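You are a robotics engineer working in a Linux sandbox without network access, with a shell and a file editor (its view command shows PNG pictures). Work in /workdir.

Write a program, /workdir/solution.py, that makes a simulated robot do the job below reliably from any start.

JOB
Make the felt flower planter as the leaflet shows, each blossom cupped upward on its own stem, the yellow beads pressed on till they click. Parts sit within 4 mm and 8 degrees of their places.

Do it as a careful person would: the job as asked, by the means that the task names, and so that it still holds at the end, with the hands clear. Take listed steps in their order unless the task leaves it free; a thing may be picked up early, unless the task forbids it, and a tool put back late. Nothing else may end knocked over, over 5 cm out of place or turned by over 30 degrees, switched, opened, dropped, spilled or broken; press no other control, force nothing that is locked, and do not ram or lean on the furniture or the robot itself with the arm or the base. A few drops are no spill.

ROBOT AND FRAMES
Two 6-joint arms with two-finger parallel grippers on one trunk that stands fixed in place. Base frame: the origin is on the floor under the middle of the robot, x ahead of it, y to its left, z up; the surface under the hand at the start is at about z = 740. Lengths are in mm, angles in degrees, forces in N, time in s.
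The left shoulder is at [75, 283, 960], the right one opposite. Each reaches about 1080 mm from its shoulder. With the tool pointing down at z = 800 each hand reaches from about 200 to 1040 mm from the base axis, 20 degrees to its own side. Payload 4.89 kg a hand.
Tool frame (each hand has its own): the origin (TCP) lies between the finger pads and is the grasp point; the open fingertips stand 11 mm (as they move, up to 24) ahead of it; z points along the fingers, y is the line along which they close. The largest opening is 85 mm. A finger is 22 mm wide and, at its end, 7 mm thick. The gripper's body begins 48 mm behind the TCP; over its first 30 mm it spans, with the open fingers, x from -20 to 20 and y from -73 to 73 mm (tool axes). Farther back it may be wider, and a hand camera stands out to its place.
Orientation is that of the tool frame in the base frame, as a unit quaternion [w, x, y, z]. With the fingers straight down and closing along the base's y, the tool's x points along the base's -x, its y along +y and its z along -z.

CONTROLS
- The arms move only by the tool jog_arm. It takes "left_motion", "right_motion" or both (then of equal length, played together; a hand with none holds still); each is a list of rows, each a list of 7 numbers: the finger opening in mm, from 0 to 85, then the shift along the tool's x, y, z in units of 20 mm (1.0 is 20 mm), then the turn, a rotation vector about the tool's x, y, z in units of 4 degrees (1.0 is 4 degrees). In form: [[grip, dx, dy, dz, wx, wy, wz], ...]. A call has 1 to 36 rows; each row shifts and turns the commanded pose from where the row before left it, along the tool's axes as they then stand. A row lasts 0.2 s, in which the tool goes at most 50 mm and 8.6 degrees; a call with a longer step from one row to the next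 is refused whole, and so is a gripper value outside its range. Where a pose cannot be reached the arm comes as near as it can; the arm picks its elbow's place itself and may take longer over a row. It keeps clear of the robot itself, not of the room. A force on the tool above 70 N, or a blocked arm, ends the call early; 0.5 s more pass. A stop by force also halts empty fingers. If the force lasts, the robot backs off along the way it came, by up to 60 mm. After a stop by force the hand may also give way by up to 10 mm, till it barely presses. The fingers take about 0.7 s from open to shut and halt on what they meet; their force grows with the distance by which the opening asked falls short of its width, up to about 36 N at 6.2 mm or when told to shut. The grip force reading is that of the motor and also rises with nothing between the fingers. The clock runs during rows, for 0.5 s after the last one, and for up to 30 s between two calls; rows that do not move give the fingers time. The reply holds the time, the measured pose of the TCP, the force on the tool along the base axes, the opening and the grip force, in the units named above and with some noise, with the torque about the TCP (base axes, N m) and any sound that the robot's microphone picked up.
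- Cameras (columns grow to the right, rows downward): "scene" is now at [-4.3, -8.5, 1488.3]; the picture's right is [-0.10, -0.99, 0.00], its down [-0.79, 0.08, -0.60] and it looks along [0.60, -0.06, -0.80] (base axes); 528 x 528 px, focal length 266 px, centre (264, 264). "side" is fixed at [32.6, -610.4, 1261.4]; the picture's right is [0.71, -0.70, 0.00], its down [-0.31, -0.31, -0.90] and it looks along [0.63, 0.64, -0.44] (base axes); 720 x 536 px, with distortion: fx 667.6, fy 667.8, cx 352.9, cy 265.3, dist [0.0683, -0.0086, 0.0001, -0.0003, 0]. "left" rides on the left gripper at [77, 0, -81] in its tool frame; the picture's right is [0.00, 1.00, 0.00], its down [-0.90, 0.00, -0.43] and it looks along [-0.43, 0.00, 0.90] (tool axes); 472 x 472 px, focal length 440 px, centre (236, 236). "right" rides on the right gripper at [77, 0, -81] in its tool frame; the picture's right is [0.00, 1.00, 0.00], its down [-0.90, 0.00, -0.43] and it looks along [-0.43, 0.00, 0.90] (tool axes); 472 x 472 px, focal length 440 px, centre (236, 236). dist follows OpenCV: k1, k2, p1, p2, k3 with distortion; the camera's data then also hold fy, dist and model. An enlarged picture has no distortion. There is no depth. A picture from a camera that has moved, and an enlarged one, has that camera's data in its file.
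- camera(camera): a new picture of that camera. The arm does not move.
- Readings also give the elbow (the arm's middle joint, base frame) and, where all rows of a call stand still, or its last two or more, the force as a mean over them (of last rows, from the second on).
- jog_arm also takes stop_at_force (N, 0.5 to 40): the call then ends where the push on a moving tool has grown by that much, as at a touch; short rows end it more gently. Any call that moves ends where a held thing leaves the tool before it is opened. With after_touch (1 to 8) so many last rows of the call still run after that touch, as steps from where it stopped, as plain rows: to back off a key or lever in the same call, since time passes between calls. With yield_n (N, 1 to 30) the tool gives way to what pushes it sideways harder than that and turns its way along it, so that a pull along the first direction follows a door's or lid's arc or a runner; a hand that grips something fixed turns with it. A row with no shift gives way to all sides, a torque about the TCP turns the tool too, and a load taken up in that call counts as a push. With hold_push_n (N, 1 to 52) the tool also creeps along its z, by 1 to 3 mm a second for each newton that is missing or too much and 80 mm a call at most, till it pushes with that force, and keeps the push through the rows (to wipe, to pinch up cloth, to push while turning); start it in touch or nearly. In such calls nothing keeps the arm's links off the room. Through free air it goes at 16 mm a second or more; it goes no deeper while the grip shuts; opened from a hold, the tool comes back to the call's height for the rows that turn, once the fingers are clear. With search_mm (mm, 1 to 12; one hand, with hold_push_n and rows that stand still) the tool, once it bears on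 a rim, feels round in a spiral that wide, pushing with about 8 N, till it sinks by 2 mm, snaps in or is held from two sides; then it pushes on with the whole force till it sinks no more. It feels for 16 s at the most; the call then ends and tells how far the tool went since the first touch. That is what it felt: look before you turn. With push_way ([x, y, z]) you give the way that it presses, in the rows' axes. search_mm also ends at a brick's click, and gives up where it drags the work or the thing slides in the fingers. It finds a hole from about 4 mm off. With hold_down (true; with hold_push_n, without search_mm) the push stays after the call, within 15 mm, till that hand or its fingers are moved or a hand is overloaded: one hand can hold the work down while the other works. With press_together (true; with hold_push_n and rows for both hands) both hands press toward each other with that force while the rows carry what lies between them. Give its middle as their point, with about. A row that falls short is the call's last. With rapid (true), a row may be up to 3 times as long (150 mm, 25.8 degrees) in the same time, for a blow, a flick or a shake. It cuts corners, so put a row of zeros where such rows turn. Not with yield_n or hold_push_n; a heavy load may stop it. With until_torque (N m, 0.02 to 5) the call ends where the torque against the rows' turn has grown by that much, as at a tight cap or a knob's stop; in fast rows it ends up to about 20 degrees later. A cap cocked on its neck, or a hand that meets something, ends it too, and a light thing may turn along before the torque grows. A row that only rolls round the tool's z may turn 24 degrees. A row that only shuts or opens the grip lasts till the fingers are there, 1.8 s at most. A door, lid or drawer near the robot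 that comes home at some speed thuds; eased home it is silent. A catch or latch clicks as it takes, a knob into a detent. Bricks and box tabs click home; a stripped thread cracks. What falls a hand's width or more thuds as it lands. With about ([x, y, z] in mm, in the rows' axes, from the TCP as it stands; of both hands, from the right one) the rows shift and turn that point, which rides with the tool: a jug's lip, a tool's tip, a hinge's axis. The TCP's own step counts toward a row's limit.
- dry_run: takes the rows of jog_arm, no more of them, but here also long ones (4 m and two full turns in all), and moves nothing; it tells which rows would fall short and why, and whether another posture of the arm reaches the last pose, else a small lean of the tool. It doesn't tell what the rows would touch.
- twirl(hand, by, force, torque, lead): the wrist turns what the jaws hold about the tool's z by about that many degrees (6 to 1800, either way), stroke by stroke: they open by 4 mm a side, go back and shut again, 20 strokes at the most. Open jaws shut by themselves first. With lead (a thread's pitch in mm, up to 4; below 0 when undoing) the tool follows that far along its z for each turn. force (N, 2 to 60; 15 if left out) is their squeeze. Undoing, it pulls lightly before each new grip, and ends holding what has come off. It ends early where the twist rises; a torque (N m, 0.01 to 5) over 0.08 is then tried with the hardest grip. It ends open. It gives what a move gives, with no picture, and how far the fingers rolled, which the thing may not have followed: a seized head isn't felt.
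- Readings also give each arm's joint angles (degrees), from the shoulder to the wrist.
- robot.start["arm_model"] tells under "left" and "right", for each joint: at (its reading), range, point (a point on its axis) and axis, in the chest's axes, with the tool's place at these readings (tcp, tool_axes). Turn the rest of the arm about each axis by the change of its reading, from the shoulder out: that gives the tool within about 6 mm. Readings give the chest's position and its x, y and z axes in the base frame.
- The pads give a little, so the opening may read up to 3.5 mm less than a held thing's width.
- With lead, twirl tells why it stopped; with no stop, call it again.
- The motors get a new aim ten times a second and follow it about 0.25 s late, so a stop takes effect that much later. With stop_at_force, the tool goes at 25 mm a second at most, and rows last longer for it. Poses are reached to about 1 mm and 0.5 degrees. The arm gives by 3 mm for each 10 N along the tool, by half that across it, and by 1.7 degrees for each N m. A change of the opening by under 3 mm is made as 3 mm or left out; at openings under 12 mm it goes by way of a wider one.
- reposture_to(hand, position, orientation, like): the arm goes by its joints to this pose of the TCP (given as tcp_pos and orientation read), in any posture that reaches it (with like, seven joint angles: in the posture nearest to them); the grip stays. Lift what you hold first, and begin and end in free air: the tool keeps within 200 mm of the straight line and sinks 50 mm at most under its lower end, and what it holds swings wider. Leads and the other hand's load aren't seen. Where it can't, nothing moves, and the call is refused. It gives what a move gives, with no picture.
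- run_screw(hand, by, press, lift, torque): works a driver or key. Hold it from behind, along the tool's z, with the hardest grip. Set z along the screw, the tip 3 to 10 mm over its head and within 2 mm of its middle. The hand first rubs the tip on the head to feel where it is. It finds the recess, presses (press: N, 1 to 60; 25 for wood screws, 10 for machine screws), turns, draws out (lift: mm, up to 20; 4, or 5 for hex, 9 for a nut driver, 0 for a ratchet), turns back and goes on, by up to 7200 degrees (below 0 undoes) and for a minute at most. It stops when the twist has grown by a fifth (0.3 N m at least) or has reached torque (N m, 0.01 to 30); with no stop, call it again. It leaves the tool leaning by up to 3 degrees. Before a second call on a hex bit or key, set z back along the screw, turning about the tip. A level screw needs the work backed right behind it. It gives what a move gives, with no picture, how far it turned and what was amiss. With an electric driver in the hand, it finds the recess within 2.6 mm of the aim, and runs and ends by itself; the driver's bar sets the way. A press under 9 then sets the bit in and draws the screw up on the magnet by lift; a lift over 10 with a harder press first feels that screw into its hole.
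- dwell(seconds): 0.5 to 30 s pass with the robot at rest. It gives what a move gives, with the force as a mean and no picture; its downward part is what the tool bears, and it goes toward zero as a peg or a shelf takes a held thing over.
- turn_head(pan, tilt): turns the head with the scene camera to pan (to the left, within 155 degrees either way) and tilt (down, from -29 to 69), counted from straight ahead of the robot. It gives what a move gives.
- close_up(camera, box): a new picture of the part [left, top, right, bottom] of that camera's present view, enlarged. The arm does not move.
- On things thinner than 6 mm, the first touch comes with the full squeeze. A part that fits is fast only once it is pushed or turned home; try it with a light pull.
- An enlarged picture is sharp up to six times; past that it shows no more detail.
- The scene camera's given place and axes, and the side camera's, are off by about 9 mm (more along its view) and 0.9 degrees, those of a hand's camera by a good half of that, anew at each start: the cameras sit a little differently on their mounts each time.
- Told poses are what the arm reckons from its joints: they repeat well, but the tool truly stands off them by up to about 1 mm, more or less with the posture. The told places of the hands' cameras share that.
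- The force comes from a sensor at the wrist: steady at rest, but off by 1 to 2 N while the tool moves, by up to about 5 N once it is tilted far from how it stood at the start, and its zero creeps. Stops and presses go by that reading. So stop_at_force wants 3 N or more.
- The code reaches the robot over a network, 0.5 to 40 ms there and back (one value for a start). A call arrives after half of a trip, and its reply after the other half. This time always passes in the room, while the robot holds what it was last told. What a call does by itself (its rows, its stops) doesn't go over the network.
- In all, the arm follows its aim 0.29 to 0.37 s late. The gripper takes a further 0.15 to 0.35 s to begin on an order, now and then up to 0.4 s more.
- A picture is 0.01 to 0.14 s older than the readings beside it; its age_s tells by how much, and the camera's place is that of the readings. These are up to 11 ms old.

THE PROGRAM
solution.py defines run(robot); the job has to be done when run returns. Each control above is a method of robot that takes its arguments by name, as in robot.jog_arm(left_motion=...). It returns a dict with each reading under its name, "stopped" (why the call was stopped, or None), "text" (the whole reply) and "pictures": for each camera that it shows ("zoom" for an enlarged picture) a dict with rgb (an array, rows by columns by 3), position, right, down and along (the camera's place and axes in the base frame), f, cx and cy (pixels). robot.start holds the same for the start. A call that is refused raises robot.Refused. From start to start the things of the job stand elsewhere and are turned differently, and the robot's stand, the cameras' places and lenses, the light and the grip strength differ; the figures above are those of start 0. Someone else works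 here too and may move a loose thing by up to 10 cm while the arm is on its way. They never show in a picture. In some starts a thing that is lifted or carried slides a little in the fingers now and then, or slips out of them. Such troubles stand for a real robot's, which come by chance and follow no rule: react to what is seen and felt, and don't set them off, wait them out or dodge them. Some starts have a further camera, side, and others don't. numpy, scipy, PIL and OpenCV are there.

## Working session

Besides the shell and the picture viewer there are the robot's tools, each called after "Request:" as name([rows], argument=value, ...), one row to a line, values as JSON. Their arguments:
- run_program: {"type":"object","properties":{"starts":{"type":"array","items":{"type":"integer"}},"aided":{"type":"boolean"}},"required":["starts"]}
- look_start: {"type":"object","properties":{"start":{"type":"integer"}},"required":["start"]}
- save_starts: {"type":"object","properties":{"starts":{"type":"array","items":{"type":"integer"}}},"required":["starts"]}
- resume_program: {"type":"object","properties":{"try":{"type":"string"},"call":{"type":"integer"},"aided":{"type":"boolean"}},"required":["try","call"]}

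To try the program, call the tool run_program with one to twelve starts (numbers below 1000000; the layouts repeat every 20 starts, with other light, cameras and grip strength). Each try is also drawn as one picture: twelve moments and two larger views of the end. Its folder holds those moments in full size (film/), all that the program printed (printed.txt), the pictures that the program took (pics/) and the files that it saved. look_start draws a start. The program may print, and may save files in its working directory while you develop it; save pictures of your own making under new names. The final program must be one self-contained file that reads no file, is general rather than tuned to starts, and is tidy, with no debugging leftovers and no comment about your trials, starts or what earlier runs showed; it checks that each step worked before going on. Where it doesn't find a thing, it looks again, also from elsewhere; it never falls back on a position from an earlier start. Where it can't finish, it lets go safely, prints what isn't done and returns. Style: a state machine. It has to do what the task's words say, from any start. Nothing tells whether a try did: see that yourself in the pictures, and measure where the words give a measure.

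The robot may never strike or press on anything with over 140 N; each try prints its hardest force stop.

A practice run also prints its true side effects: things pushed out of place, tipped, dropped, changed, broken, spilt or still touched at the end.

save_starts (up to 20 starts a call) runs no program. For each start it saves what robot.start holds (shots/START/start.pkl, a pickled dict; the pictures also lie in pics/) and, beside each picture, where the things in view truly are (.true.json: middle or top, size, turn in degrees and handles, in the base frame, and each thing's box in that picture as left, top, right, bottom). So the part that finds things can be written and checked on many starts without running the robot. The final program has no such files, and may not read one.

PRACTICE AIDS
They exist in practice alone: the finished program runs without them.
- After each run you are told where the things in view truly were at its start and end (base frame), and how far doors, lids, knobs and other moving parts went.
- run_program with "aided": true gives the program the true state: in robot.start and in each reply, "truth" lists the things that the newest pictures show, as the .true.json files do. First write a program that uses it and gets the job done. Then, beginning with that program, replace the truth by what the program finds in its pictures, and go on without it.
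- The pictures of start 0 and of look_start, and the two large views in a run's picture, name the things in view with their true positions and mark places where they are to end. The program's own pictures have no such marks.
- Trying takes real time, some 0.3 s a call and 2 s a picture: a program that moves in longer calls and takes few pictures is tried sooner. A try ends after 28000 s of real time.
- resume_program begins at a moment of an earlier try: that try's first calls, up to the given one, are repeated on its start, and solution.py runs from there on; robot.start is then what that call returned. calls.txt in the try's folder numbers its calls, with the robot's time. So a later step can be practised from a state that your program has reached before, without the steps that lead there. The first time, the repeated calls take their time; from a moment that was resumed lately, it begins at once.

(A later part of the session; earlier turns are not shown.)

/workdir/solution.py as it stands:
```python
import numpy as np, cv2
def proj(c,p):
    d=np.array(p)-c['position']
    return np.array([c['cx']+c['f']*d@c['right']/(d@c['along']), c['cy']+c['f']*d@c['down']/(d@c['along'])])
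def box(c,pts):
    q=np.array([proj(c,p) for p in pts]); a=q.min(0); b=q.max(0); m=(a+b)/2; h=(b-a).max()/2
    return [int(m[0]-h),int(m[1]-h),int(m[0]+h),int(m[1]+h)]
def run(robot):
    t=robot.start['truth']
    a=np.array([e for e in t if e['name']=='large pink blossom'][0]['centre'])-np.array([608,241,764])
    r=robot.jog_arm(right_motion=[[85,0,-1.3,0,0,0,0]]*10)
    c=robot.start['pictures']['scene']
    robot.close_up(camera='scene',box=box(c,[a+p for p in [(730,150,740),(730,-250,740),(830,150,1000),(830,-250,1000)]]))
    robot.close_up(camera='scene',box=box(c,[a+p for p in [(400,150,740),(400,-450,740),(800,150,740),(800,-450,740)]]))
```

Request:
run_program(starts=[1,2,3,4,5,6,7,8,9,10,11,12], aided=true)

```text
start 1: the program ran to its end; ended at 3 s after 3 calls; force stops 0; side effects: none; picture: runs/004_start1/film.png
truly, at the start (base frame, mm): short stem middle [740.0, 210.0, 802.0], turned -90.0 degrees; felt leaf middle [740.0, -10.0, 786.0], turned -90.0 degrees; large purple blossom middle [570.0, 191.0, 764.0], turned -90.0 degrees; small white blossom middle [640.0, -379.0, 764.0], turned -90.0 degrees; long stem middle [740.0, 162.0, 819.0], turned -90.0 degrees; felt leaf middle [740.0, -70.0, 786.0], turned -90.0 degrees; large pink blossom middle [658.0, 191.0, 764.0], turned -90.0 degrees; small purple blossom middle [565.0, -301.0, 764.0], turned -90.0 degrees; short stem middle [740.0, 66.0, 802.0], turned -90.0 degrees; felt leaf middle [740.0, -130.0, 786.0], turned -90.0 degrees; large blue blossom middle [570.0, 103.0, 764.0], turned -90.0 degrees; small pink blossom middle [640.0, -301.0, 764.0], turned -90.0 degrees; long stem middle [740.0, 114.0, 819.0], turned -90.0 degrees; felt leaf middle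 [740.0, -190.0, 786.0], turned -90.0 degrees; large white blossom middle [658.0, 103.0, 764.0], turned -90.0 degrees; small blue blossom middle [565.0, -379.0, 764.0], turned -90.0 degrees
truly, at the end (base frame, mm): short stem middle [740.0, 210.0, 802.0], turned -90.0 degrees; felt leaf middle [740.0, -10.0, 786.0], turned -90.0 degrees; large purple blossom middle [570.0, 191.0, 764.0], turned -90.0 degrees; small white blossom middle [640.0, -379.0, 764.0], turned -90.0 degrees; long stem middle [740.0, 162.0, 819.0], turned -90.0 degrees; felt leaf middle [740.0, -70.0, 786.0], turned -90.0 degrees; large pink blossom middle [658.0, 191.0, 764.0], turned -90.0 degrees; small purple blossom middle [565.0, -301.0, 764.0], turned -90.0 degrees; short stem middle [740.0, 66.0, 802.0], turned -90.0 degrees; felt leaf middle [740.0, -130.0, 786.0], turned -90.0 degrees; large blue blossom middle [570.0, 103.0, 764.0], turned -90.0 degrees; small pink blossom middle [640.0, -301.0, 764.0], turned -90.0 degrees; long stem middle [740.0, 114.0, 819.0], turned -90.0 degrees; felt leaf middle [740.0, -190.0, 786.0], turned -90.0 degrees; large white blossom middle [658.0, 103.0, 764.0], turned -90.0 degrees; small blue blossom middle [565.0, -379.0, 764.0], turned -90.0 degrees

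start 2: the program ran to its end; ended at 3 s after 3 calls; force stops 0; side effects: none; picture: runs/004_start2/film.png
truly, at the start (base frame, mm): short stem middle [740.0, 360.0, 802.0], turned -90.0 degrees; felt leaf middle [740.0, 140.0, 786.0], turned -90.0 degrees; large purple blossom middle [570.0, 341.0, 764.0], turned -90.0 degrees; small white blossom middle [640.0, -229.0, 764.0], turned -90.0 degrees; long stem middle [740.0, 312.0, 819.0], turned -90.0 degrees; felt leaf middle [740.0, 80.0, 786.0], turned -90.0 degrees; large pink blossom middle [658.0, 341.0, 764.0], turned -90.0 degrees; small purple blossom middle [565.0, -151.0, 764.0], turned -90.0 degrees; short stem middle [740.0, 216.0, 802.0], turned -90.0 degrees; felt leaf middle [740.0, 20.0, 786.0], turned -90.0 degrees; large blue blossom middle [570.0, 253.0, 764.0], turned -90.0 degrees; small pink blossom middle [640.0, -151.0, 764.0], turned -90.0 degrees; long stem middle [740.0, 264.0, 819.0], turned -90.0 degrees; felt leaf middle [740.0, -40.0, 786.0], turned -90.0 degrees; large white blossom middle [658.0, 253.0, 764.0], turned -90.0 degrees; small blue blossom middle [565.0, -229.0, 764.0], turned -90.0 degrees
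truly, at the end (base frame, mm): short stem middle [740.0, 360.0, 802.0], turned -90.0 degrees; felt leaf middle [740.0, 140.0, 786.0], turned -90.0 degrees; large purple blossom middle [570.0, 341.0, 764.0], turned -90.0 degrees; small white blossom middle [640.0, -229.0, 764.0], turned -90.0 degrees; long stem middle [740.0, 312.0, 819.0], turned -90.0 degrees; felt leaf middle [740.0, 80.0, 786.0], turned -90.0 degrees; large pink blossom middle [658.0, 341.0, 764.0], turned -90.0 degrees; small purple blossom middle [565.0, -151.0, 764.0], turned -90.0 degrees; short stem middle [740.0, 216.0, 802.0], turned -90.0 degrees; felt leaf middle [740.0, 20.0, 786.0], turned -90.0 degrees; large blue blossom middle [570.0, 253.0, 764.0], turned -90.0 degrees; small pink blossom middle [640.0, -151.0, 764.0], turned -90.0 degrees; long stem middle [740.0, 264.0, 819.0], turned -90.0 degrees; felt leaf middle [740.0, -40.0, 786.0], turned -90.0 degrees; large white blossom middle [658.0, 253.0, 764.0], turned -90.0 degrees; small blue blossom middle [565.0, -229.0, 764.0], turned -90.0 degrees

start 3: the program ran to its end; ended at 3 s after 3 calls; force stops 0; side effects: none; picture: runs/004_start3/film.png
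truly, at the start (base frame, mm): short stem middle [790.0, 210.0, 802.0], turned -90.0 degrees; felt leaf middle [790.0, -10.0, 786.0], turned -90.0 degrees; large purple blossom middle [620.0, 191.0, 764.0], turned -90.0 degrees; small white blossom middle [690.0, -379.0, 764.0], turned -90.0 degrees; long stem middle [790.0, 162.0, 819.0], turned -90.0 degrees; felt leaf middle [790.0, -70.0, 786.0], turned -90.0 degrees; large pink blossom middle [708.0, 191.0, 764.0], turned -90.0 degrees; small purple blossom middle [615.0, -301.0, 764.0], turned -90.0 degrees; short stem middle [790.0, 66.0, 802.0], turned -90.0 degrees; felt leaf middle [790.0, -130.0, 786.0], turned -90.0 degrees; large blue blossom middle [620.0, 103.0, 764.0], turned -90.0 degrees; small pink blossom middle [690.0, -301.0, 764.0], turned -90.0 degrees; long stem middle [790.0, 114.0, 819.0], turned -90.0 degrees; felt leaf middle [790.0, -190.0, 786.0], turned -90.0 degrees; large white blossom middle [708.0, 103.0, 764.0], turned -90.0 degrees; small blue blossom middle [615.0, -379.0, 764.0], turned -90.0 degrees
truly, at the end (base frame, mm): short stem middle [790.0, 210.0, 802.0], turned -90.0 degrees; felt leaf middle [790.0, -10.0, 786.0], turned -90.0 degrees; large purple blossom middle [620.0, 191.0, 764.0], turned -90.0 degrees; small white blossom middle [690.0, -379.0, 764.0], turned -90.0 degrees; long stem middle [790.0, 162.0, 819.0], turned -90.0 degrees; felt leaf middle [790.0, -70.0, 786.0], turned -90.0 degrees; large pink blossom middle [708.0, 191.0, 764.0], turned -90.0 degrees; small purple blossom middle [615.0, -301.0, 764.0], turned -90.0 degrees; short stem middle [790.0, 66.0, 802.0], turned -90.0 degrees; felt leaf middle [790.0, -130.0, 786.0], turned -90.0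 degrees; large blue blossom middle [620.0, 103.0, 764.0], turned -90.0 degrees; small pink blossom middle [690.0, -301.0, 764.0], turned -90.0 degrees; long stem middle [790.0, 114.0, 819.0], turned -90.0 degrees; felt leaf middle [790.0, -190.0, 786.0], turned -90.0 degrees; large white blossom middle [708.0, 103.0, 764.0], turned -90.0 degrees; small blue blossom middle [615.0, -379.0, 764.0], turned -90.0 degrees

start 4: the program ran to its end; ended at 3 s after 3 calls; force stops 0; side effects: none; picture: runs/004_start4/film.png
truly, at the start (base frame, mm): short stem middle [740.0, 260.0, 802.0], turned -90.0 degrees; felt leaf middle [740.0, 40.0, 786.0], turned -90.0 degrees; large purple blossom middle [570.0, 241.0, 764.0], turned -90.0 degrees; small white blossom middle [640.0, -329.0, 764.0], turned -90.0 degrees; long stem middle [740.0, 212.0, 819.0], turned -90.0 degrees; felt leaf middle [740.0, -20.0, 786.0], turned -90.0 degrees; large pink blossom middle [658.0, 241.0, 764.0], turned -90.0 degrees; small purple blossom middle [565.0, -251.0, 764.0], turned -90.0 degrees; short stem middle [740.0, 116.0, 802.0], turned -90.0 degrees; felt leaf middle [740.0, -80.0, 786.0], turned -90.0 degrees; large blue blossom middle [570.0, 153.0, 764.0], turned -90.0 degrees; small pink blossom middle [640.0, -251.0, 764.0], turned -90.0 degrees; long stem middle [740.0, 164.0, 819.0], turned -90.0 degrees; felt leaf middle [740.0, -140.0, 786.0], turned -90.0 degrees; large white blossom middle [658.0, 153.0, 764.0], turned -90.0 degrees; small blue blossom middle [565.0, -329.0, 764.0], turned -90.0 degrees
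truly, at the end (base frame, mm): short stem middle [740.0, 260.0, 802.0], turned -90.0 degrees; felt leaf middle [740.0, 40.0, 786.0], turned -90.0 degrees; large purple blossom middle [570.0, 241.0, 764.0], turned -90.0 degrees; small white blossom middle [640.0, -329.0, 764.0], turned -90.0 degrees; long stem middle [740.0, 212.0, 819.0], turned -90.0 degrees; felt leaf middle [740.0, -20.0, 786.0], turned -90.0 degrees; large pink blossom middle [658.0, 241.0, 764.0], turned -90.0 degrees; small purple blossom middle [565.0, -251.0, 764.0], turned -90.0 degrees; short stem middle [740.0, 116.0, 802.0], turned -90.0 degrees; felt leaf middle [740.0, -80.0, 786.0], turned -90.0 degrees; large blue blossom middle [570.0, 153.0, 764.0], turned -90.0 degrees; small pink blossom middle [640.0, -251.0, 764.0], turned -90.0 degrees; long stem middle [740.0, 164.0, 819.0], turned -90.0 degrees; felt leaf middle [740.0, -140.0, 786.0], turned -90.0 degrees; large white blossom middle [658.0, 153.0, 764.0], turned -90.0 degrees; small blue blossom middle [565.0, -329.0, 764.0], turned -90.0 degrees

start 5: the program ran to its end; ended at 3 s after 3 calls; force stops 0; side effects: none; picture: runs/004_start5/film.png
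truly, at the start (base frame, mm): short stem middle [690.0, 160.0, 802.0], turned -90.0 degrees; felt leaf middle [690.0, -60.0, 786.0], turned -90.0 degrees; large purple blossom middle [520.0, 141.0, 764.0], turned -90.0 degrees; small white blossom middle [590.0, -429.0, 764.0], turned -90.0 degrees; long stem middle [690.0, 112.0, 819.0], turned -90.0 degrees; felt leaf middle [690.0, -120.0, 786.0], turned -90.0 degrees; large pink blossom middle [608.0, 141.0, 764.0], turned -90.0 degrees; small purple blossom middle [515.0, -351.0, 764.0], turned -90.0 degrees; short stem middle [690.0, 16.0, 802.0], turned -90.0 degrees; felt leaf middle [690.0, -180.0, 786.0], turned -90.0 degrees; large blue blossom middle [520.0, 53.0, 764.0], turned -90.0 degrees; small pink blossom middle [590.0, -351.0, 764.0], turned -90.0 degrees; long stem middle [690.0, 64.0, 819.0], turned -90.0 degrees; felt leaf middle [690.0, -240.0, 786.0], turned -90.0 degrees; large white blossom middle [608.0, 53.0, 764.0], turned -90.0 degrees; small blue blossom middle [515.0, -429.0, 764.0], turned -90.0 degrees
truly, at the end (base frame, mm): short stem middle [690.0, 160.0, 802.0], turned -90.0 degrees; felt leaf middle [690.0, -60.0, 786.0], turned -90.0 degrees; large purple blossom middle [520.0, 141.0, 764.0], turned -90.0 degrees; small white blossom middle [590.0, -429.0, 764.0], turned -90.0 degrees; long stem middle [690.0, 112.0, 819.0], turned -90.0 degrees; felt leaf middle [690.0, -120.0, 786.0], turned -90.0 degrees; large pink blossom middle [608.0, 141.0, 764.0], turned -90.0 degrees; small purple blossom middle [515.0, -351.0, 764.0], turned -90.0 degrees; short stem middle [690.0, 16.0, 802.0], turned -90.0 degrees; felt leaf middle [690.0, -180.0, 786.0], turned -90.0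 degrees; large blue blossom middle [520.0, 53.0, 764.0], turned -90.0 degrees; small pink blossom middle [590.0, -351.0, 764.0], turned -90.0 degrees; long stem middle [690.0, 64.0, 819.0], turned -90.0 degrees; felt leaf middle [690.0, -240.0, 786.0], turned -90.0 degrees; large white blossom middle [608.0, 53.0, 764.0], turned -90.0 degrees; small blue blossom middle [515.0, -429.0, 764.0], turned -90.0 degrees

start 6: the program ran to its end; ended at 3 s after 3 calls; force stops 0; side effects: none; picture: runs/004_start6/film.png
truly, at the start (base frame, mm): short stem middle [690.0, 310.0, 802.0], turned -90.0 degrees; felt leaf middle [690.0, 90.0, 786.0], turned -90.0 degrees; large purple blossom middle [520.0, 291.0, 764.0], turned -90.0 degrees; small white blossom middle [590.0, -279.0, 764.0], turned -90.0 degrees; long stem middle [690.0, 262.0, 819.0], turned -90.0 degrees; felt leaf middle [690.0, 30.0, 786.0], turned -90.0 degrees; large pink blossom middle [608.0, 291.0, 764.0], turned -90.0 degrees; small purple blossom middle [515.0, -201.0, 764.0], turned -90.0 degrees; short stem middle [690.0, 166.0, 802.0], turned -90.0 degrees; felt leaf middle [690.0, -30.0, 786.0], turned -90.0 degrees; large blue blossom middle [520.0, 203.0, 764.0], turned -90.0 degrees; small pink blossom middle [590.0, -201.0, 764.0], turned -90.0 degrees; long stem middle [690.0, 214.0, 819.0], turned -90.0 degrees; felt leaf middle [690.0, -90.0, 786.0], turned -90.0 degrees; large white blossom middle [608.0, 203.0, 764.0], turned -90.0 degrees; small blue blossom middle [515.0, -279.0, 764.0], turned -90.0 degrees
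truly, at the end (base frame, mm): short stem middle [690.0, 310.0, 802.0], turned -90.0 degrees; felt leaf middle [690.0, 90.0, 786.0], turned -90.0 degrees; large purple blossom middle [520.0, 291.0, 764.0], turned -90.0 degrees; small white blossom middle [590.0, -279.0, 764.0], turned -90.0 degrees; long stem middle [690.0, 262.0, 819.0], turned -90.0 degrees; felt leaf middle [690.0, 30.0, 786.0], turned -90.0 degrees; large pink blossom middle [608.0, 291.0, 764.0], turned -90.0 degrees; small purple blossom middle [515.0, -201.0, 764.0], turned -90.0 degrees; short stem middle [690.0, 166.0, 802.0], turned -90.0 degrees; felt leaf middle [690.0, -30.0, 786.0], turned -90.0 degrees; large blue blossom middle [520.0, 203.0, 764.0], turned -90.0 degrees; small pink blossom middle [590.0, -201.0, 764.0], turned -90.0 degrees; long stem middle [690.0, 214.0, 819.0], turned -90.0 degrees; felt leaf middle [690.0, -90.0, 786.0], turned -90.0 degrees; large white blossom middle [608.0, 203.0, 764.0], turned -90.0 degrees; small blue blossom middle [515.0, -279.0, 764.0], turned -90.0 degrees

start 7: the program ran to its end; ended at 3 s after 3 calls; force stops 0; side effects: none; picture: runs/004_start7/film.png
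truly, at the start (base frame, mm): short stem middle [690.0, 310.0, 802.0], turned -90.0 degrees; felt leaf middle [690.0, 90.0, 786.0], turned -90.0 degrees; large purple blossom middle [520.0, 291.0, 764.0], turned -90.0 degrees; small white blossom middle [590.0, -279.0, 764.0], turned -90.0 degrees; long stem middle [690.0, 262.0, 819.0], turned -90.0 degrees; felt leaf middle [690.0, 30.0, 786.0], turned -90.0 degrees; large pink blossom middle [608.0, 291.0, 764.0], turned -90.0 degrees; small purple blossom middle [515.0, -201.0, 764.0], turned -90.0 degrees; short stem middle [690.0, 166.0, 802.0], turned -90.0 degrees; felt leaf middle [690.0, -30.0, 786.0], turned -90.0 degrees; large blue blossom middle [520.0, 203.0, 764.0], turned -90.0 degrees; small pink blossom middle [590.0, -201.0, 764.0], turned -90.0 degrees; long stem middle [690.0, 214.0, 819.0], turned -90.0 degrees; felt leaf middle [690.0, -90.0, 786.0], turned -90.0 degrees; large white blossom middle [608.0, 203.0, 764.0], turned -90.0 degrees; small blue blossom middle [515.0, -279.0, 764.0], turned -90.0 degrees
truly, at the end (base frame, mm): short stem middle [690.0, 310.0, 802.0], turned -90.0 degrees; felt leaf middle [690.0, 90.0, 786.0], turned -90.0 degrees; large purple blossom middle [520.0, 291.0, 764.0], turned -90.0 degrees; small white blossom middle [590.0, -279.0, 764.0], turned -90.0 degrees; long stem middle [690.0, 262.0, 819.0], turned -90.0 degrees; felt leaf middle [690.0, 30.0, 786.0], turned -90.0 degrees; large pink blossom middle [608.0, 291.0, 764.0], turned -90.0 degrees; small purple blossom middle [515.0, -201.0, 764.0], turned -90.0 degrees; short stem middle [690.0, 166.0, 802.0], turned -90.0 degrees; felt leaf middle [690.0, -30.0, 786.0], turned -90.0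 degrees; large blue blossom middle [520.0, 203.0, 764.0], turned -90.0 degrees; small pink blossom middle [590.0, -201.0, 764.0], turned -90.0 degrees; long stem middle [690.0, 214.0, 819.0], turned -90.0 degrees; felt leaf middle [690.0, -90.0, 786.0], turned -90.0 degrees; large white blossom middle [608.0, 203.0, 764.0], turned -90.0 degrees; small blue blossom middle [515.0, -279.0, 764.0], turned -90.0 degrees

start 8: the program ran to its end; ended at 3 s after 3 calls; force stops 0; side effects: none; picture: runs/004_start8/film.png
truly, at the start (base frame, mm): short stem middle [740.0, 260.0, 802.0], turned -90.0 degrees; felt leaf middle [740.0, 40.0, 786.0], turned -90.0 degrees; large purple blossom middle [570.0, 241.0, 764.0], turned -90.0 degrees; small white blossom middle [640.0, -329.0, 764.0], turned -90.0 degrees; long stem middle [740.0, 212.0, 819.0], turned -90.0 degrees; felt leaf middle [740.0, -20.0, 786.0], turned -90.0 degrees; large pink blossom middle [658.0, 241.0, 764.0], turned -90.0 degrees; small purple blossom middle [565.0, -251.0, 764.0], turned -90.0 degrees; short stem middle [740.0, 116.0, 802.0], turned -90.0 degrees; felt leaf middle [740.0, -80.0, 786.0], turned -90.0 degrees; large blue blossom middle [570.0, 153.0, 764.0], turned -90.0 degrees; small pink blossom middle [640.0, -251.0, 764.0], turned -90.0 degrees; long stem middle [740.0, 164.0, 819.0], turned -90.0 degrees; felt leaf middle [740.0, -140.0, 786.0], turned -90.0 degrees; large white blossom middle [658.0, 153.0, 764.0], turned -90.0 degrees; small blue blossom middle [565.0, -329.0, 764.0], turned -90.0 degrees
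truly, at the end (base frame, mm): short stem middle [740.0, 260.0, 802.0], turned -90.0 degrees; felt leaf middle [740.0, 40.0, 786.0], turned -90.0 degrees; large purple blossom middle [570.0, 241.0, 764.0], turned -90.0 degrees; small white blossom middle [640.0, -329.0, 764.0], turned -90.0 degrees; long stem middle [740.0, 212.0, 819.0], turned -90.0 degrees; felt leaf middle [740.0, -20.0, 786.0], turned -90.0 degrees; large pink blossom middle [658.0, 241.0, 764.0], turned -90.0 degrees; small purple blossom middle [565.0, -251.0, 764.0], turned -90.0 degrees; short stem middle [740.0, 116.0, 802.0], turned -90.0 degrees; felt leaf middle [740.0, -80.0, 786.0], turned -90.0 degrees; large blue blossom middle [570.0, 153.0, 764.0], turned -90.0 degrees; small pink blossom middle [640.0, -251.0, 764.0], turned -90.0 degrees; long stem middle [740.0, 164.0, 819.0], turned -90.0 degrees; felt leaf middle [740.0, -140.0, 786.0], turned -90.0 degrees; large white blossom middle [658.0, 153.0, 764.0], turned -90.0 degrees; small blue blossom middle [565.0, -329.0, 764.0], turned -90.0 degrees

start 9: the program ran to its end; ended at 3 s after 3 calls; force stops 0; side effects: none; picture: runs/004_start9/film.png
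truly, at the start (base frame, mm): short stem middle [790.0, 310.0, 802.0], turned -90.0 degrees; felt leaf middle [790.0, 90.0, 786.0], turned -90.0 degrees; large purple blossom middle [620.0, 291.0, 764.0], turned -90.0 degrees; small white blossom middle [690.0, -279.0, 764.0], turned -90.0 degrees; long stem middle [790.0, 262.0, 819.0], turned -90.0 degrees; felt leaf middle [790.0, 30.0, 786.0], turned -90.0 degrees; large pink blossom middle [708.0, 292.0, 764.0], turned -90.0 degrees; small purple blossom middle [615.0, -201.0, 764.0], turned -90.0 degrees; short stem middle [790.0, 166.0, 802.0], turned -90.0 degrees; felt leaf middle [790.0, -30.0, 786.0], turned -90.0 degrees; large blue blossom middle [620.0, 203.0, 764.0], turned -90.0 degrees; small pink blossom middle [690.0, -201.0, 764.0], turned -90.0 degrees; long stem middle [790.0, 214.0, 819.0], turned -90.0 degrees; felt leaf middle [790.0, -90.0, 786.0], turned -90.0 degrees; large white blossom middle [708.0, 204.0, 764.0], turned -90.0 degrees; small blue blossom middle [615.0, -279.0, 764.0], turned -90.0 degrees
truly, at the end (base frame, mm): short stem middle [790.0, 310.0, 802.0], turned -90.0 degrees; felt leaf middle [790.0, 90.0, 786.0], turned -90.0 degrees; large purple blossom middle [620.0, 291.0, 764.0], turned -90.0 degrees; small white blossom middle [690.0, -279.0, 764.0], turned -90.0 degrees; long stem middle [790.0, 262.0, 819.0], turned -90.0 degrees; felt leaf middle [790.0, 30.0, 786.0], turned -90.0 degrees; large pink blossom middle [708.0, 292.0, 764.0], turned -90.0 degrees; small purple blossom middle [615.0, -201.0, 764.0], turned -90.0 degrees; short stem middle [790.0, 166.0, 802.0], turned -90.0 degrees; felt leaf middle [790.0, -30.0, 786.0], turned -90.0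 degrees; large blue blossom middle [620.0, 203.0, 764.0], turned -90.0 degrees; small pink blossom middle [690.0, -201.0, 764.0], turned -90.0 degrees; long stem middle [790.0, 214.0, 819.0], turned -90.0 degrees; felt leaf middle [790.0, -90.0, 786.0], turned -90.0 degrees; large white blossom middle [708.0, 204.0, 764.0], turned -90.0 degrees; small blue blossom middle [615.0, -279.0, 764.0], turned -90.0 degrees

start 10: the program ran to its end; ended at 3 s after 3 calls; force stops 0; side effects: none; picture: runs/004_start10/film.png
truly, at the start (base frame, mm): short stem middle [740.0, 210.0, 802.0], turned -90.0 degrees; felt leaf middle [740.0, -10.0, 786.0], turned -90.0 degrees; large purple blossom middle [570.0, 191.0, 764.0], turned -90.0 degrees; small white blossom middle [640.0, -379.0, 764.0], turned -90.0 degrees; long stem middle [740.0, 162.0, 819.0], turned -90.0 degrees; felt leaf middle [740.0, -70.0, 786.0], turned -90.0 degrees; large pink blossom middle [658.0, 192.0, 764.0], turned -90.0 degrees; small purple blossom middle [565.0, -301.0, 764.0], turned -90.0 degrees; short stem middle [740.0, 66.0, 802.0], turned -90.0 degrees; felt leaf middle [740.0, -130.0, 786.0], turned -90.0 degrees; large blue blossom middle [570.0, 103.0, 764.0], turned -90.0 degrees; small pink blossom middle [640.0, -301.0, 764.0], turned -90.0 degrees; long stem middle [740.0, 114.0, 819.0], turned -90.0 degrees; felt leaf middle [740.0, -190.0, 786.0], turned -90.0 degrees; large white blossom middle [658.0, 104.0, 764.0], turned -90.0 degrees; small blue blossom middle [565.0, -379.0, 764.0], turned -90.0 degrees
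truly, at the end (base frame, mm): short stem middle [740.0, 210.0, 802.0], turned -90.0 degrees; felt leaf middle [740.0, -10.0, 786.0], turned -90.0 degrees; large purple blossom middle [570.0, 191.0, 764.0], turned -90.0 degrees; small white blossom middle [640.0, -379.0, 764.0], turned -90.0 degrees; long stem middle [740.0, 162.0, 819.0], turned -90.0 degrees; felt leaf middle [740.0, -70.0, 786.0], turned -90.0 degrees; large pink blossom middle [658.0, 192.0, 764.0], turned -90.0 degrees; small purple blossom middle [565.0, -301.0, 764.0], turned -90.0 degrees; short stem middle [740.0, 66.0, 802.0], turned -90.0 degrees; felt leaf middle [740.0, -130.0, 786.0], turned -90.0 degrees; large blue blossom middle [570.0, 103.0, 764.0], turned -90.0 degrees; small pink blossom middle [640.0, -301.0, 764.0], turned -90.0 degrees; long stem middle [740.0, 114.0, 819.0], turned -90.0 degrees; felt leaf middle [740.0, -190.0, 786.0], turned -90.0 degrees; large white blossom middle [658.0, 104.0, 764.0], turned -90.0 degrees; small blue blossom middle [565.0, -379.0, 764.0], turned -90.0 degrees

start 11: the program ran to its end; ended at 3 s after 3 calls; force stops 0; side effects: none; picture: runs/004_start11/film.png
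truly, at the start (base frame, mm): short stem middle [790.0, 160.0, 802.0], turned -90.0 degrees; felt leaf middle [790.0, -60.0, 786.0], turned -90.0 degrees; large purple blossom middle [620.0, 141.0, 764.0], turned -90.0 degrees; small white blossom middle [690.0, -429.0, 764.0], turned -90.0 degrees; long stem middle [790.0, 112.0, 819.0], turned -90.0 degrees; felt leaf middle [790.0, -120.0, 786.0], turned -90.0 degrees; large pink blossom middle [708.0, 141.0, 764.0], turned -90.0 degrees; small purple blossom middle [615.0, -351.0, 764.0], turned -90.0 degrees; short stem middle [790.0, 16.0, 802.0], turned -90.0 degrees; felt leaf middle [790.0, -180.0, 786.0], turned -90.0 degrees; large blue blossom middle [620.0, 53.0, 764.0], turned -90.0 degrees; small pink blossom middle [690.0, -351.0, 764.0], turned -90.0 degrees; long stem middle [790.0, 64.0, 819.0], turned -90.0 degrees; felt leaf middle [790.0, -240.0, 786.0], turned -90.0 degrees; large white blossom middle [708.0, 53.0, 764.0], turned -90.0 degrees; small blue blossom middle [615.0, -429.0, 764.0], turned -90.0 degrees
truly, at the end (base frame, mm): short stem middle [790.0, 160.0, 802.0], turned -90.0 degrees; felt leaf middle [790.0, -60.0, 786.0], turned -90.0 degrees; large purple blossom middle [620.0, 141.0, 764.0], turned -90.0 degrees; small white blossom middle [690.0, -429.0, 764.0], turned -90.0 degrees; long stem middle [790.0, 112.0, 819.0], turned -90.0 degrees; felt leaf middle [790.0, -120.0, 786.0], turned -90.0 degrees; large pink blossom middle [708.0, 141.0, 764.0], turned -90.0 degrees; small purple blossom middle [615.0, -351.0, 764.0], turned -90.0 degrees; short stem middle [790.0, 16.0, 802.0], turned -90.0 degrees; felt leaf middle [790.0, -180.0, 786.0], turned -90.0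 degrees; large blue blossom middle [620.0, 53.0, 764.0], turned -90.0 degrees; small pink blossom middle [690.0, -351.0, 764.0], turned -90.0 degrees; long stem middle [790.0, 64.0, 819.0], turned -90.0 degrees; felt leaf middle [790.0, -240.0, 786.0], turned -90.0 degrees; large white blossom middle [708.0, 53.0, 764.0], turned -90.0 degrees; small blue blossom middle [615.0, -429.0, 764.0], turned -90.0 degrees

start 12: the program ran to its end; ended at 3 s after 3 calls; force stops 0; side effects: none; picture: runs/004_start12/film.png
truly, at the start (base frame, mm): short stem middle [790.0, 260.0, 802.0], turned -90.0 degrees; felt leaf middle [790.0, 40.0, 786.0], turned -90.0 degrees; large purple blossom middle [620.0, 241.0, 764.0], turned -90.0 degrees; small white blossom middle [690.0, -329.0, 764.0], turned -90.0 degrees; long stem middle [790.0, 212.0, 819.0], turned -90.0 degrees; felt leaf middle [790.0, -20.0, 786.0], turned -90.0 degrees; large pink blossom middle [708.0, 241.0, 764.0], turned -90.0 degrees; small purple blossom middle [615.0, -251.0, 764.0], turned -90.0 degrees; short stem middle [790.0, 116.0, 802.0], turned -90.0 degrees; felt leaf middle [790.0, -80.0, 786.0], turned -90.0 degrees; large blue blossom middle [620.0, 153.0, 764.0], turned -90.0 degrees; small pink blossom middle [690.0, -251.0, 764.0], turned -90.0 degrees; long stem middle [790.0, 164.0, 819.0], turned -90.0 degrees; felt leaf middle [790.0, -140.0, 786.0], turned -90.0 degrees; large white blossom middle [708.0, 153.0, 764.0], turned -90.0 degrees; small blue blossom middle [615.0, -329.0, 764.0], turned -90.0 degrees
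truly, at the end (base frame, mm): short stem middle [790.0, 260.0, 802.0], turned -90.0 degrees; felt leaf middle [790.0, 40.0, 786.0], turned -90.0 degrees; large purple blossom middle [620.0, 241.0, 764.0], turned -90.0 degrees; small white blossom middle [690.0, -329.0, 764.0], turned -90.0 degrees; long stem middle [790.0, 212.0, 819.0], turned -90.0 degrees; felt leaf middle [790.0, -20.0, 786.0], turned -90.0 degrees; large pink blossom middle [708.0, 241.0, 764.0], turned -90.0 degrees; small purple blossom middle [615.0, -251.0, 764.0], turned -90.0 degrees; short stem middle [790.0, 116.0, 802.0], turned -90.0 degrees; felt leaf middle [790.0, -80.0, 786.0], turned -90.0 degrees; large blue blossom middle [620.0, 153.0, 764.0], turned -90.0 degrees; small pink blossom middle [690.0, -251.0, 764.0], turned -90.0 degrees; long stem middle [790.0, 164.0, 819.0], turned -90.0 degrees; felt leaf middle [790.0, -140.0, 786.0], turned -90.0 degrees; large white blossom middle [708.0, 153.0, 764.0], turned -90.0 degrees; small blue blossom middle [615.0, -329.0, 764.0], turned -90.0 degrees
```

```bash
cd /workdir; python3 - <<'E'
import cv2,numpy as np
a=[];b=[]
for i in range(1,13):
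    x=cv2.imread(f'runs/004_start{i}/pics/002_zoom.png'); y=cv2.imread(f'runs/004_start{i}/pics/003_zoom.png')
    x=cv2.resize(x,(528,528));y=cv2.resize(y,(528,528))
    cv2.putText(x,str(i),(5,85),0,0.8,(0,0,255),2);cv2.putText(y,str(i),(5,140),0,0.8,(0,0,255),2)
    a.append(x[60:460,20:520]); b.append(y[110:410])
cv2.imwrite('dev/a.png',np.vstack([np.hstack(a[r*4:r*4+4]) for r in range(3)]))
cv2.imwrite('dev/b.png',np.vstack([np.hstack(b[r*3:r*3+3]) for r in range(4)]))
E
```

```text
(no output)
```

View /workdir/dev/a.png

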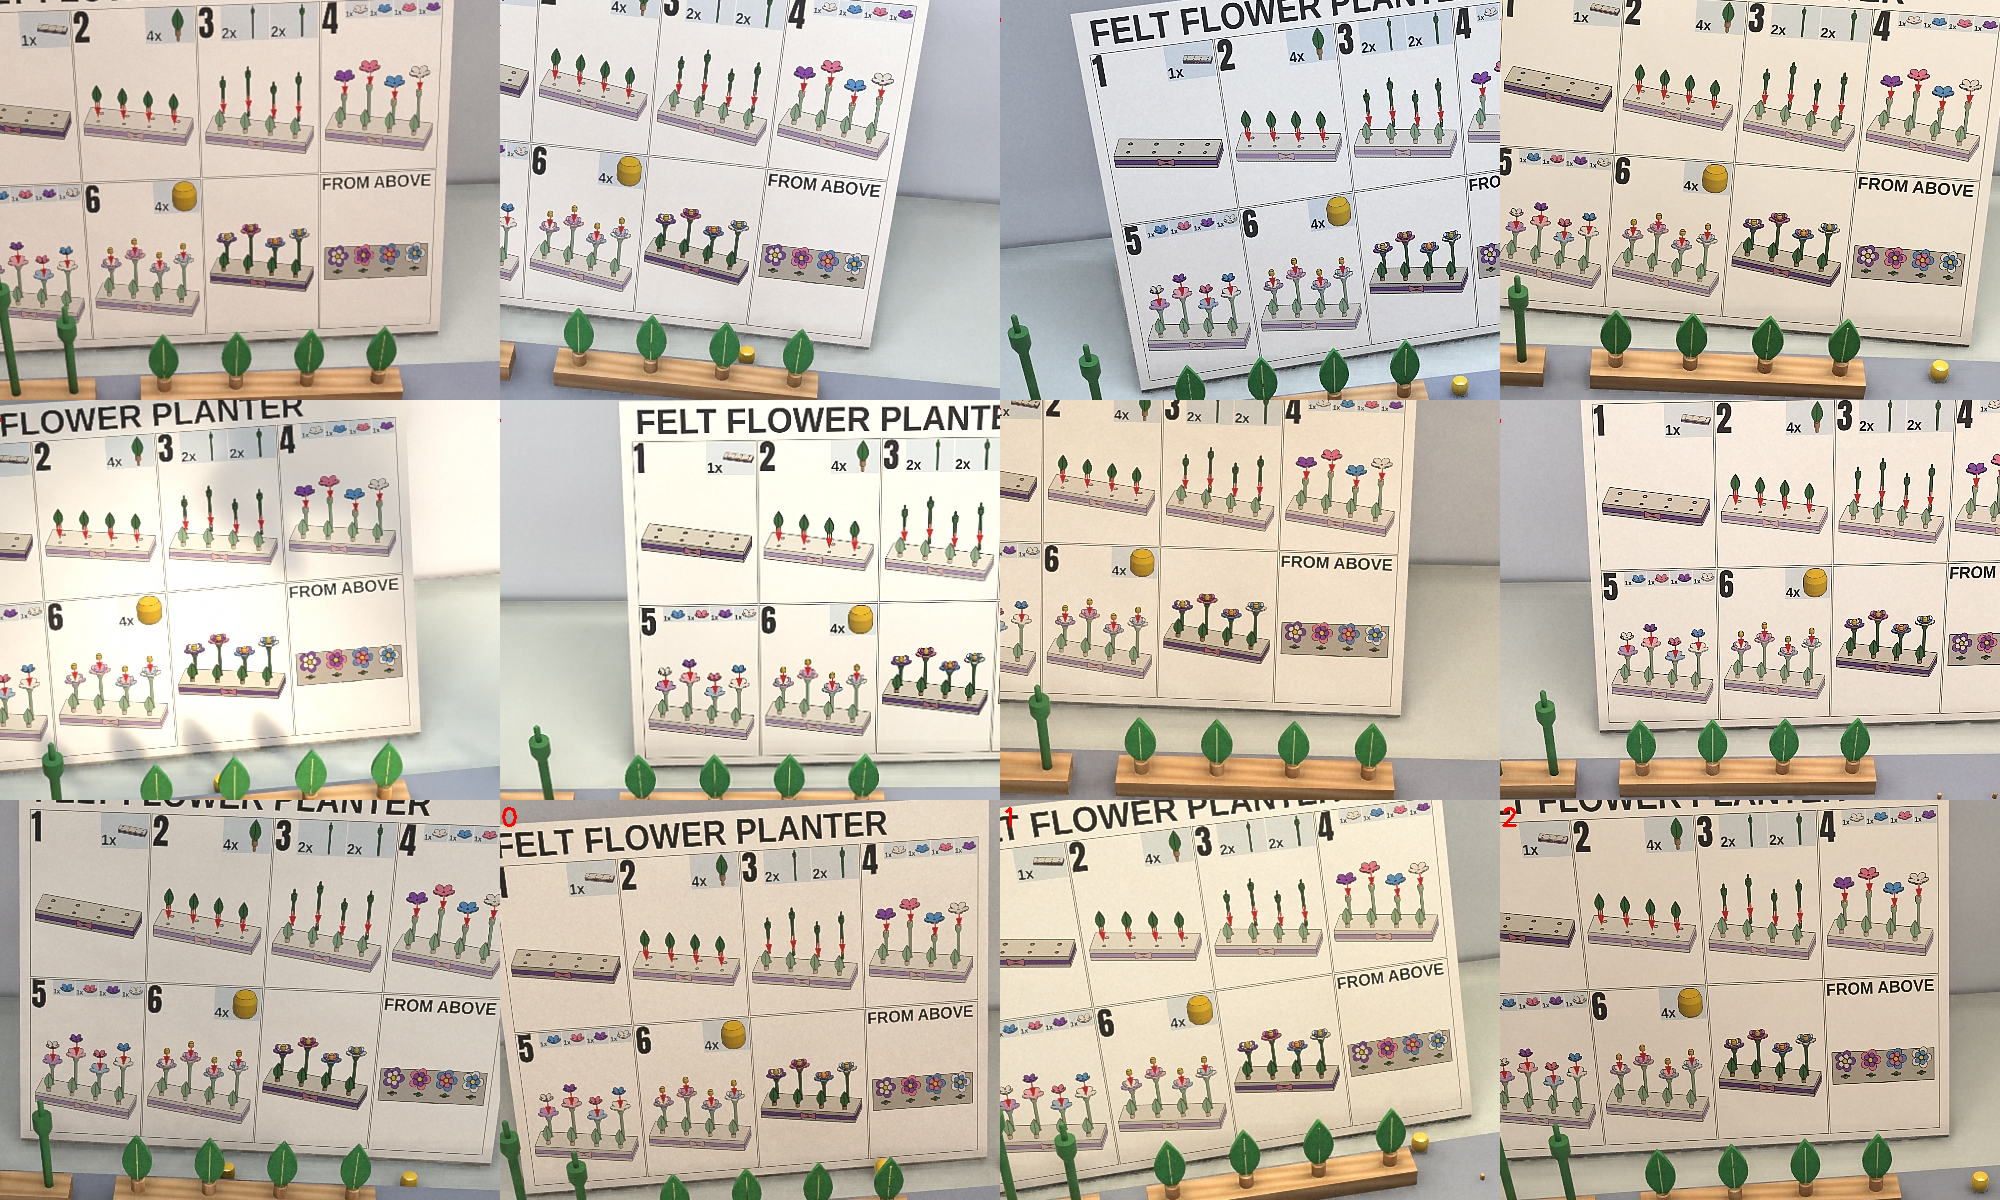

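View /workdir/dev/b.png

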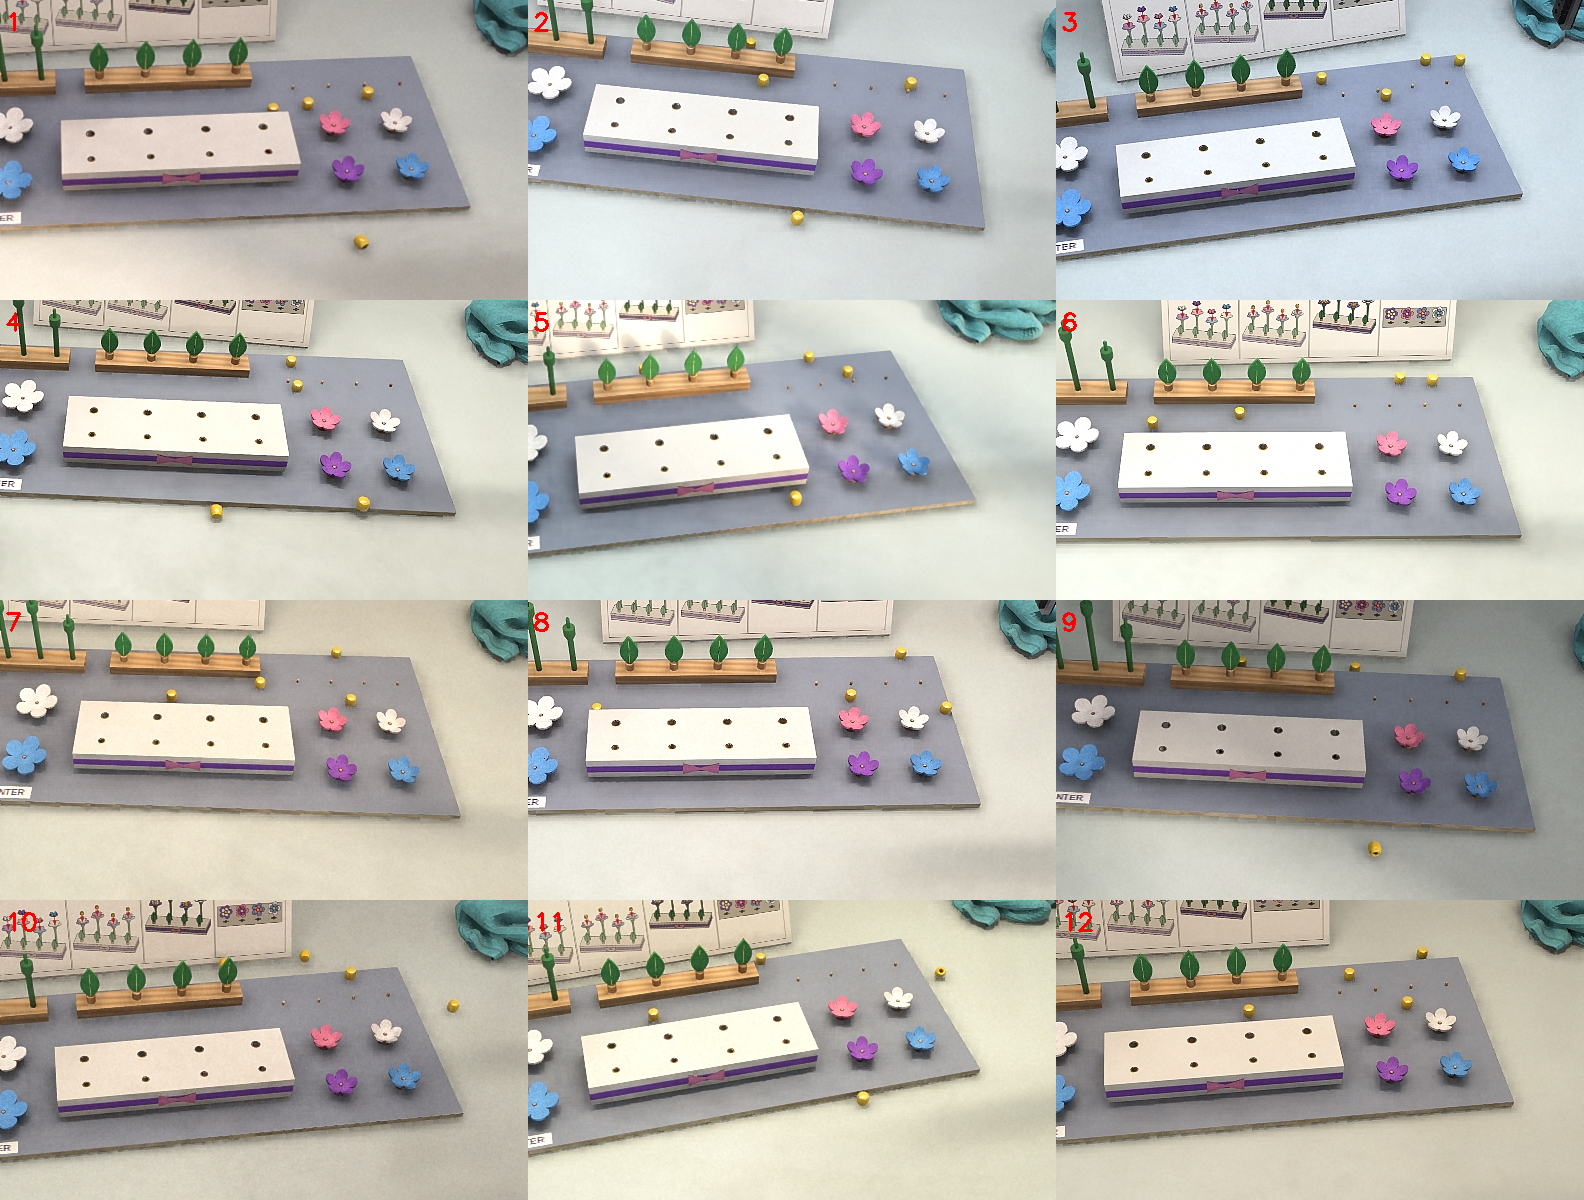

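```bash
cd /workdir; cat > dev/lib0.py <<'E'
import numpy as np, cv2, pickle
from scipy.spatial.transform import Rotation as Rot
DOWN=np.array([[-1.,0,0],[0,1,0],[0,0,-1]])
def rz(a): return Rot.from_euler('z',a,degrees=True).as_matrix()
def ry(a): return Rot.from_euler('y',a,degrees=True).as_matrix()
def rx(a): return Rot.from_euler('x',a,degrees=True).as_matrix()
def ori(yaw=0,pitch=0): return rz(yaw)@ry(-pitch)@DOWN
def proj(c,p):
    d=np.array(p)-c['position']
    return np.array([c['cx']+c['f']*d@c['right']/(d@c['along']), c['cy']+c['f']*d@c['down']/(d@c['along'])])
class B:
    def __init__(s,robot):
        s.robot=robot; s.r=robot.start; s.grip={h:s.r[h+'_opening'] for h in('left','right')}
        s.grip={h:min(85,max(0,g)) for h,g in s.grip.items()}; s.log=[]
    def pose(s,h):
        q=s.r[h+'_orientation']; return np.array(s.r[h+'_tcp_pos']),Rot.from_quat([q[1],q[2],q[3],q[0]]).as_matrix()
    def rows(s,p0,R0,p1,R1,g,step=30,rstep=7):
        rv=Rot.from_matrix(R0.T@R1).as_rotvec(degrees=True)
        n=max(1,int(np.ceil(max(np.linalg.norm(p1-p0)/step,np.linalg.norm(rv)/rstep))))
        out=[];R=R0
        for i in range(n):
            d=R.T@(p1-p0)/n
            out.append([g,*(d/20),*(rv/n/4)]); R=R@Rot.from_rotvec(rv/n,degrees=True).as_matrix()
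        return [[float(v) for v in r] for r in out]
    def go(s,h,p,R=None,g=None,step=30,still=0,say=False,**kw):
        p0,R0=s.pose(h)
        if R is None:R=R0
        if g is not None:s.grip[h]=g
        rows=s.rows(p0,R0,np.array(p,float),R,s.grip[h],step)+[[s.grip[h],0,0,0,0,0,0]]*still
        for i in range(0,len(rows),36):
            s.r=s.robot.jog_arm(**{h+'_motion':rows[i:i+36]},**kw)
            if s.r['stopped']: break
        if say: s.say(h,np.array(p,float),R)
        return s.r
    def say(s,h,p=None,R=None):
        p1,R1=s.pose(h)
        e='' if p is None else f"err {np.round(p1-p,1)} {np.round(Rot.from_matrix(R1@R.T).as_rotvec(degrees=True),2)}"
        extra={k:v for k,v in s.r.items() if not k.startswith(('left','right','chest','head','truth','pictures','text','time','stopped'))}
        print(f"t={s.r['time']} {h} {p1} {e} F={s.r[h+'_force']} open={s.r[h+'_opening']} gf={s.r[h+'_finger_force']} stop={s.r['stopped']}",extra)
    def pic(s,cam,name=None):
        c=s.robot.camera(camera=cam)['pictures'][cam]; s.keep(c,cam,name); return c
    def keep(s,c,cam,name):
        if name:
            cv2.imwrite(name+'.png',c['rgb'][:,:,::-1])
            d={k:v for k,v in c.items() if k!='rgb'}
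            if cam in('left','right'): d['pose']=s.pose(cam)
            pickle.dump(d,open(name+'.pkl','wb'))
    def cam(s,h):
        p,R=s.pose(h)
        return dict(position=p+R@[77,0,-81],right=R@[0,1,0],down=R@[-.902,0,-.4316],along=R@[-.4316,0,.902],f=440,cx=236,cy=236)
    def zoom(s,cam,p,size,name=None,c=None):
        c=c or (s.cam(cam) if cam in('left','right') else s.robot.start['pictures'][cam])
        u=proj(c,p); h=size/2*c['f']/((np.array(p)-c['position'])@c['along'])
        W=2*c['cx']; h=min(h,W/2-1); u=np.clip(u,h,W-h)
        z=s.robot.close_up(camera=cam,box=[int(u[0]-h),int(u[1]-h),int(u[0]+h),int(u[1]+h)])['pictures']['zoom']
        s.keep(z,cam,name); return z
E
cat dev/lib0.py > solution.py; cat >> solution.py <<'E'
def run(robot):
    b=B(robot)
    b.go('right',[640,-200,1000],ori(0,25),say=True)
    c=b.pic('right','r_leaflet')
    b.zoom('right',[770,-190,800],130,'r_above')
    b.zoom('right',[770,-95,810],130,'r_final')
    b.zoom('right',[770,95,810],130,'r_five')
    b.go('right',[400,-250,900],ori(0,55),say=True)
    b.go('right',[400,-250,815],ori(0,58),say=True)
    b.pic('right','r_side')
    b.zoom('right',[515,-251,760],60,'r_small')
    b.zoom('right',[470,-200,752],50,'r_bead')
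    b.zoom('right',[690,-140,790],90,'r_leaf')
    b.zoom('right',[550,-170,760],90,'r_planter')
    b.go('left',[400,240,950],ori(0,55),say=True)
    b.go('left',[400,240,815],ori(0,58),say=True)
    b.pic('left','l_side')
    b.zoom('left',[520,241,760],70,'l_large')
    b.zoom('left',[690,260,800],140,'l_stem')
    b.zoom('left',[690,260,835],70,'l_stemtop')
    b.go('left',[400,240,950],ori(0,55),say=True)
    b.go('left',[650,241,900],ori(0,-25.5),say=True)
    b.pic('left','l_top')
    b.zoom('left',[608,241,760],70,'l_largetop')
    b.go('left',[650,400,1000],ori(0,0),say=True)
    b.go('right',[400,-250,950],ori(0,55),say=True)
    b.go('right',[625,-251,900],ori(0,-25.5),say=True)
    b.pic('right','r_top')
    b.zoom('right',[590,-251,760],50,'r_smalltop')
    b.go('right',[600,-140,900],ori(0,-25.5),say=True)
    b.pic('right','r_top2')
    b.zoom('right',[565,-140,770],70,'r_holes')
    b.go('right',[720,-140,950],ori(0,-25.5),say=True)
    b.zoom('right',[690,-140,790],50,'r_leaftop')
    print(b.r['text'])
E
```

```text
(no output)
```

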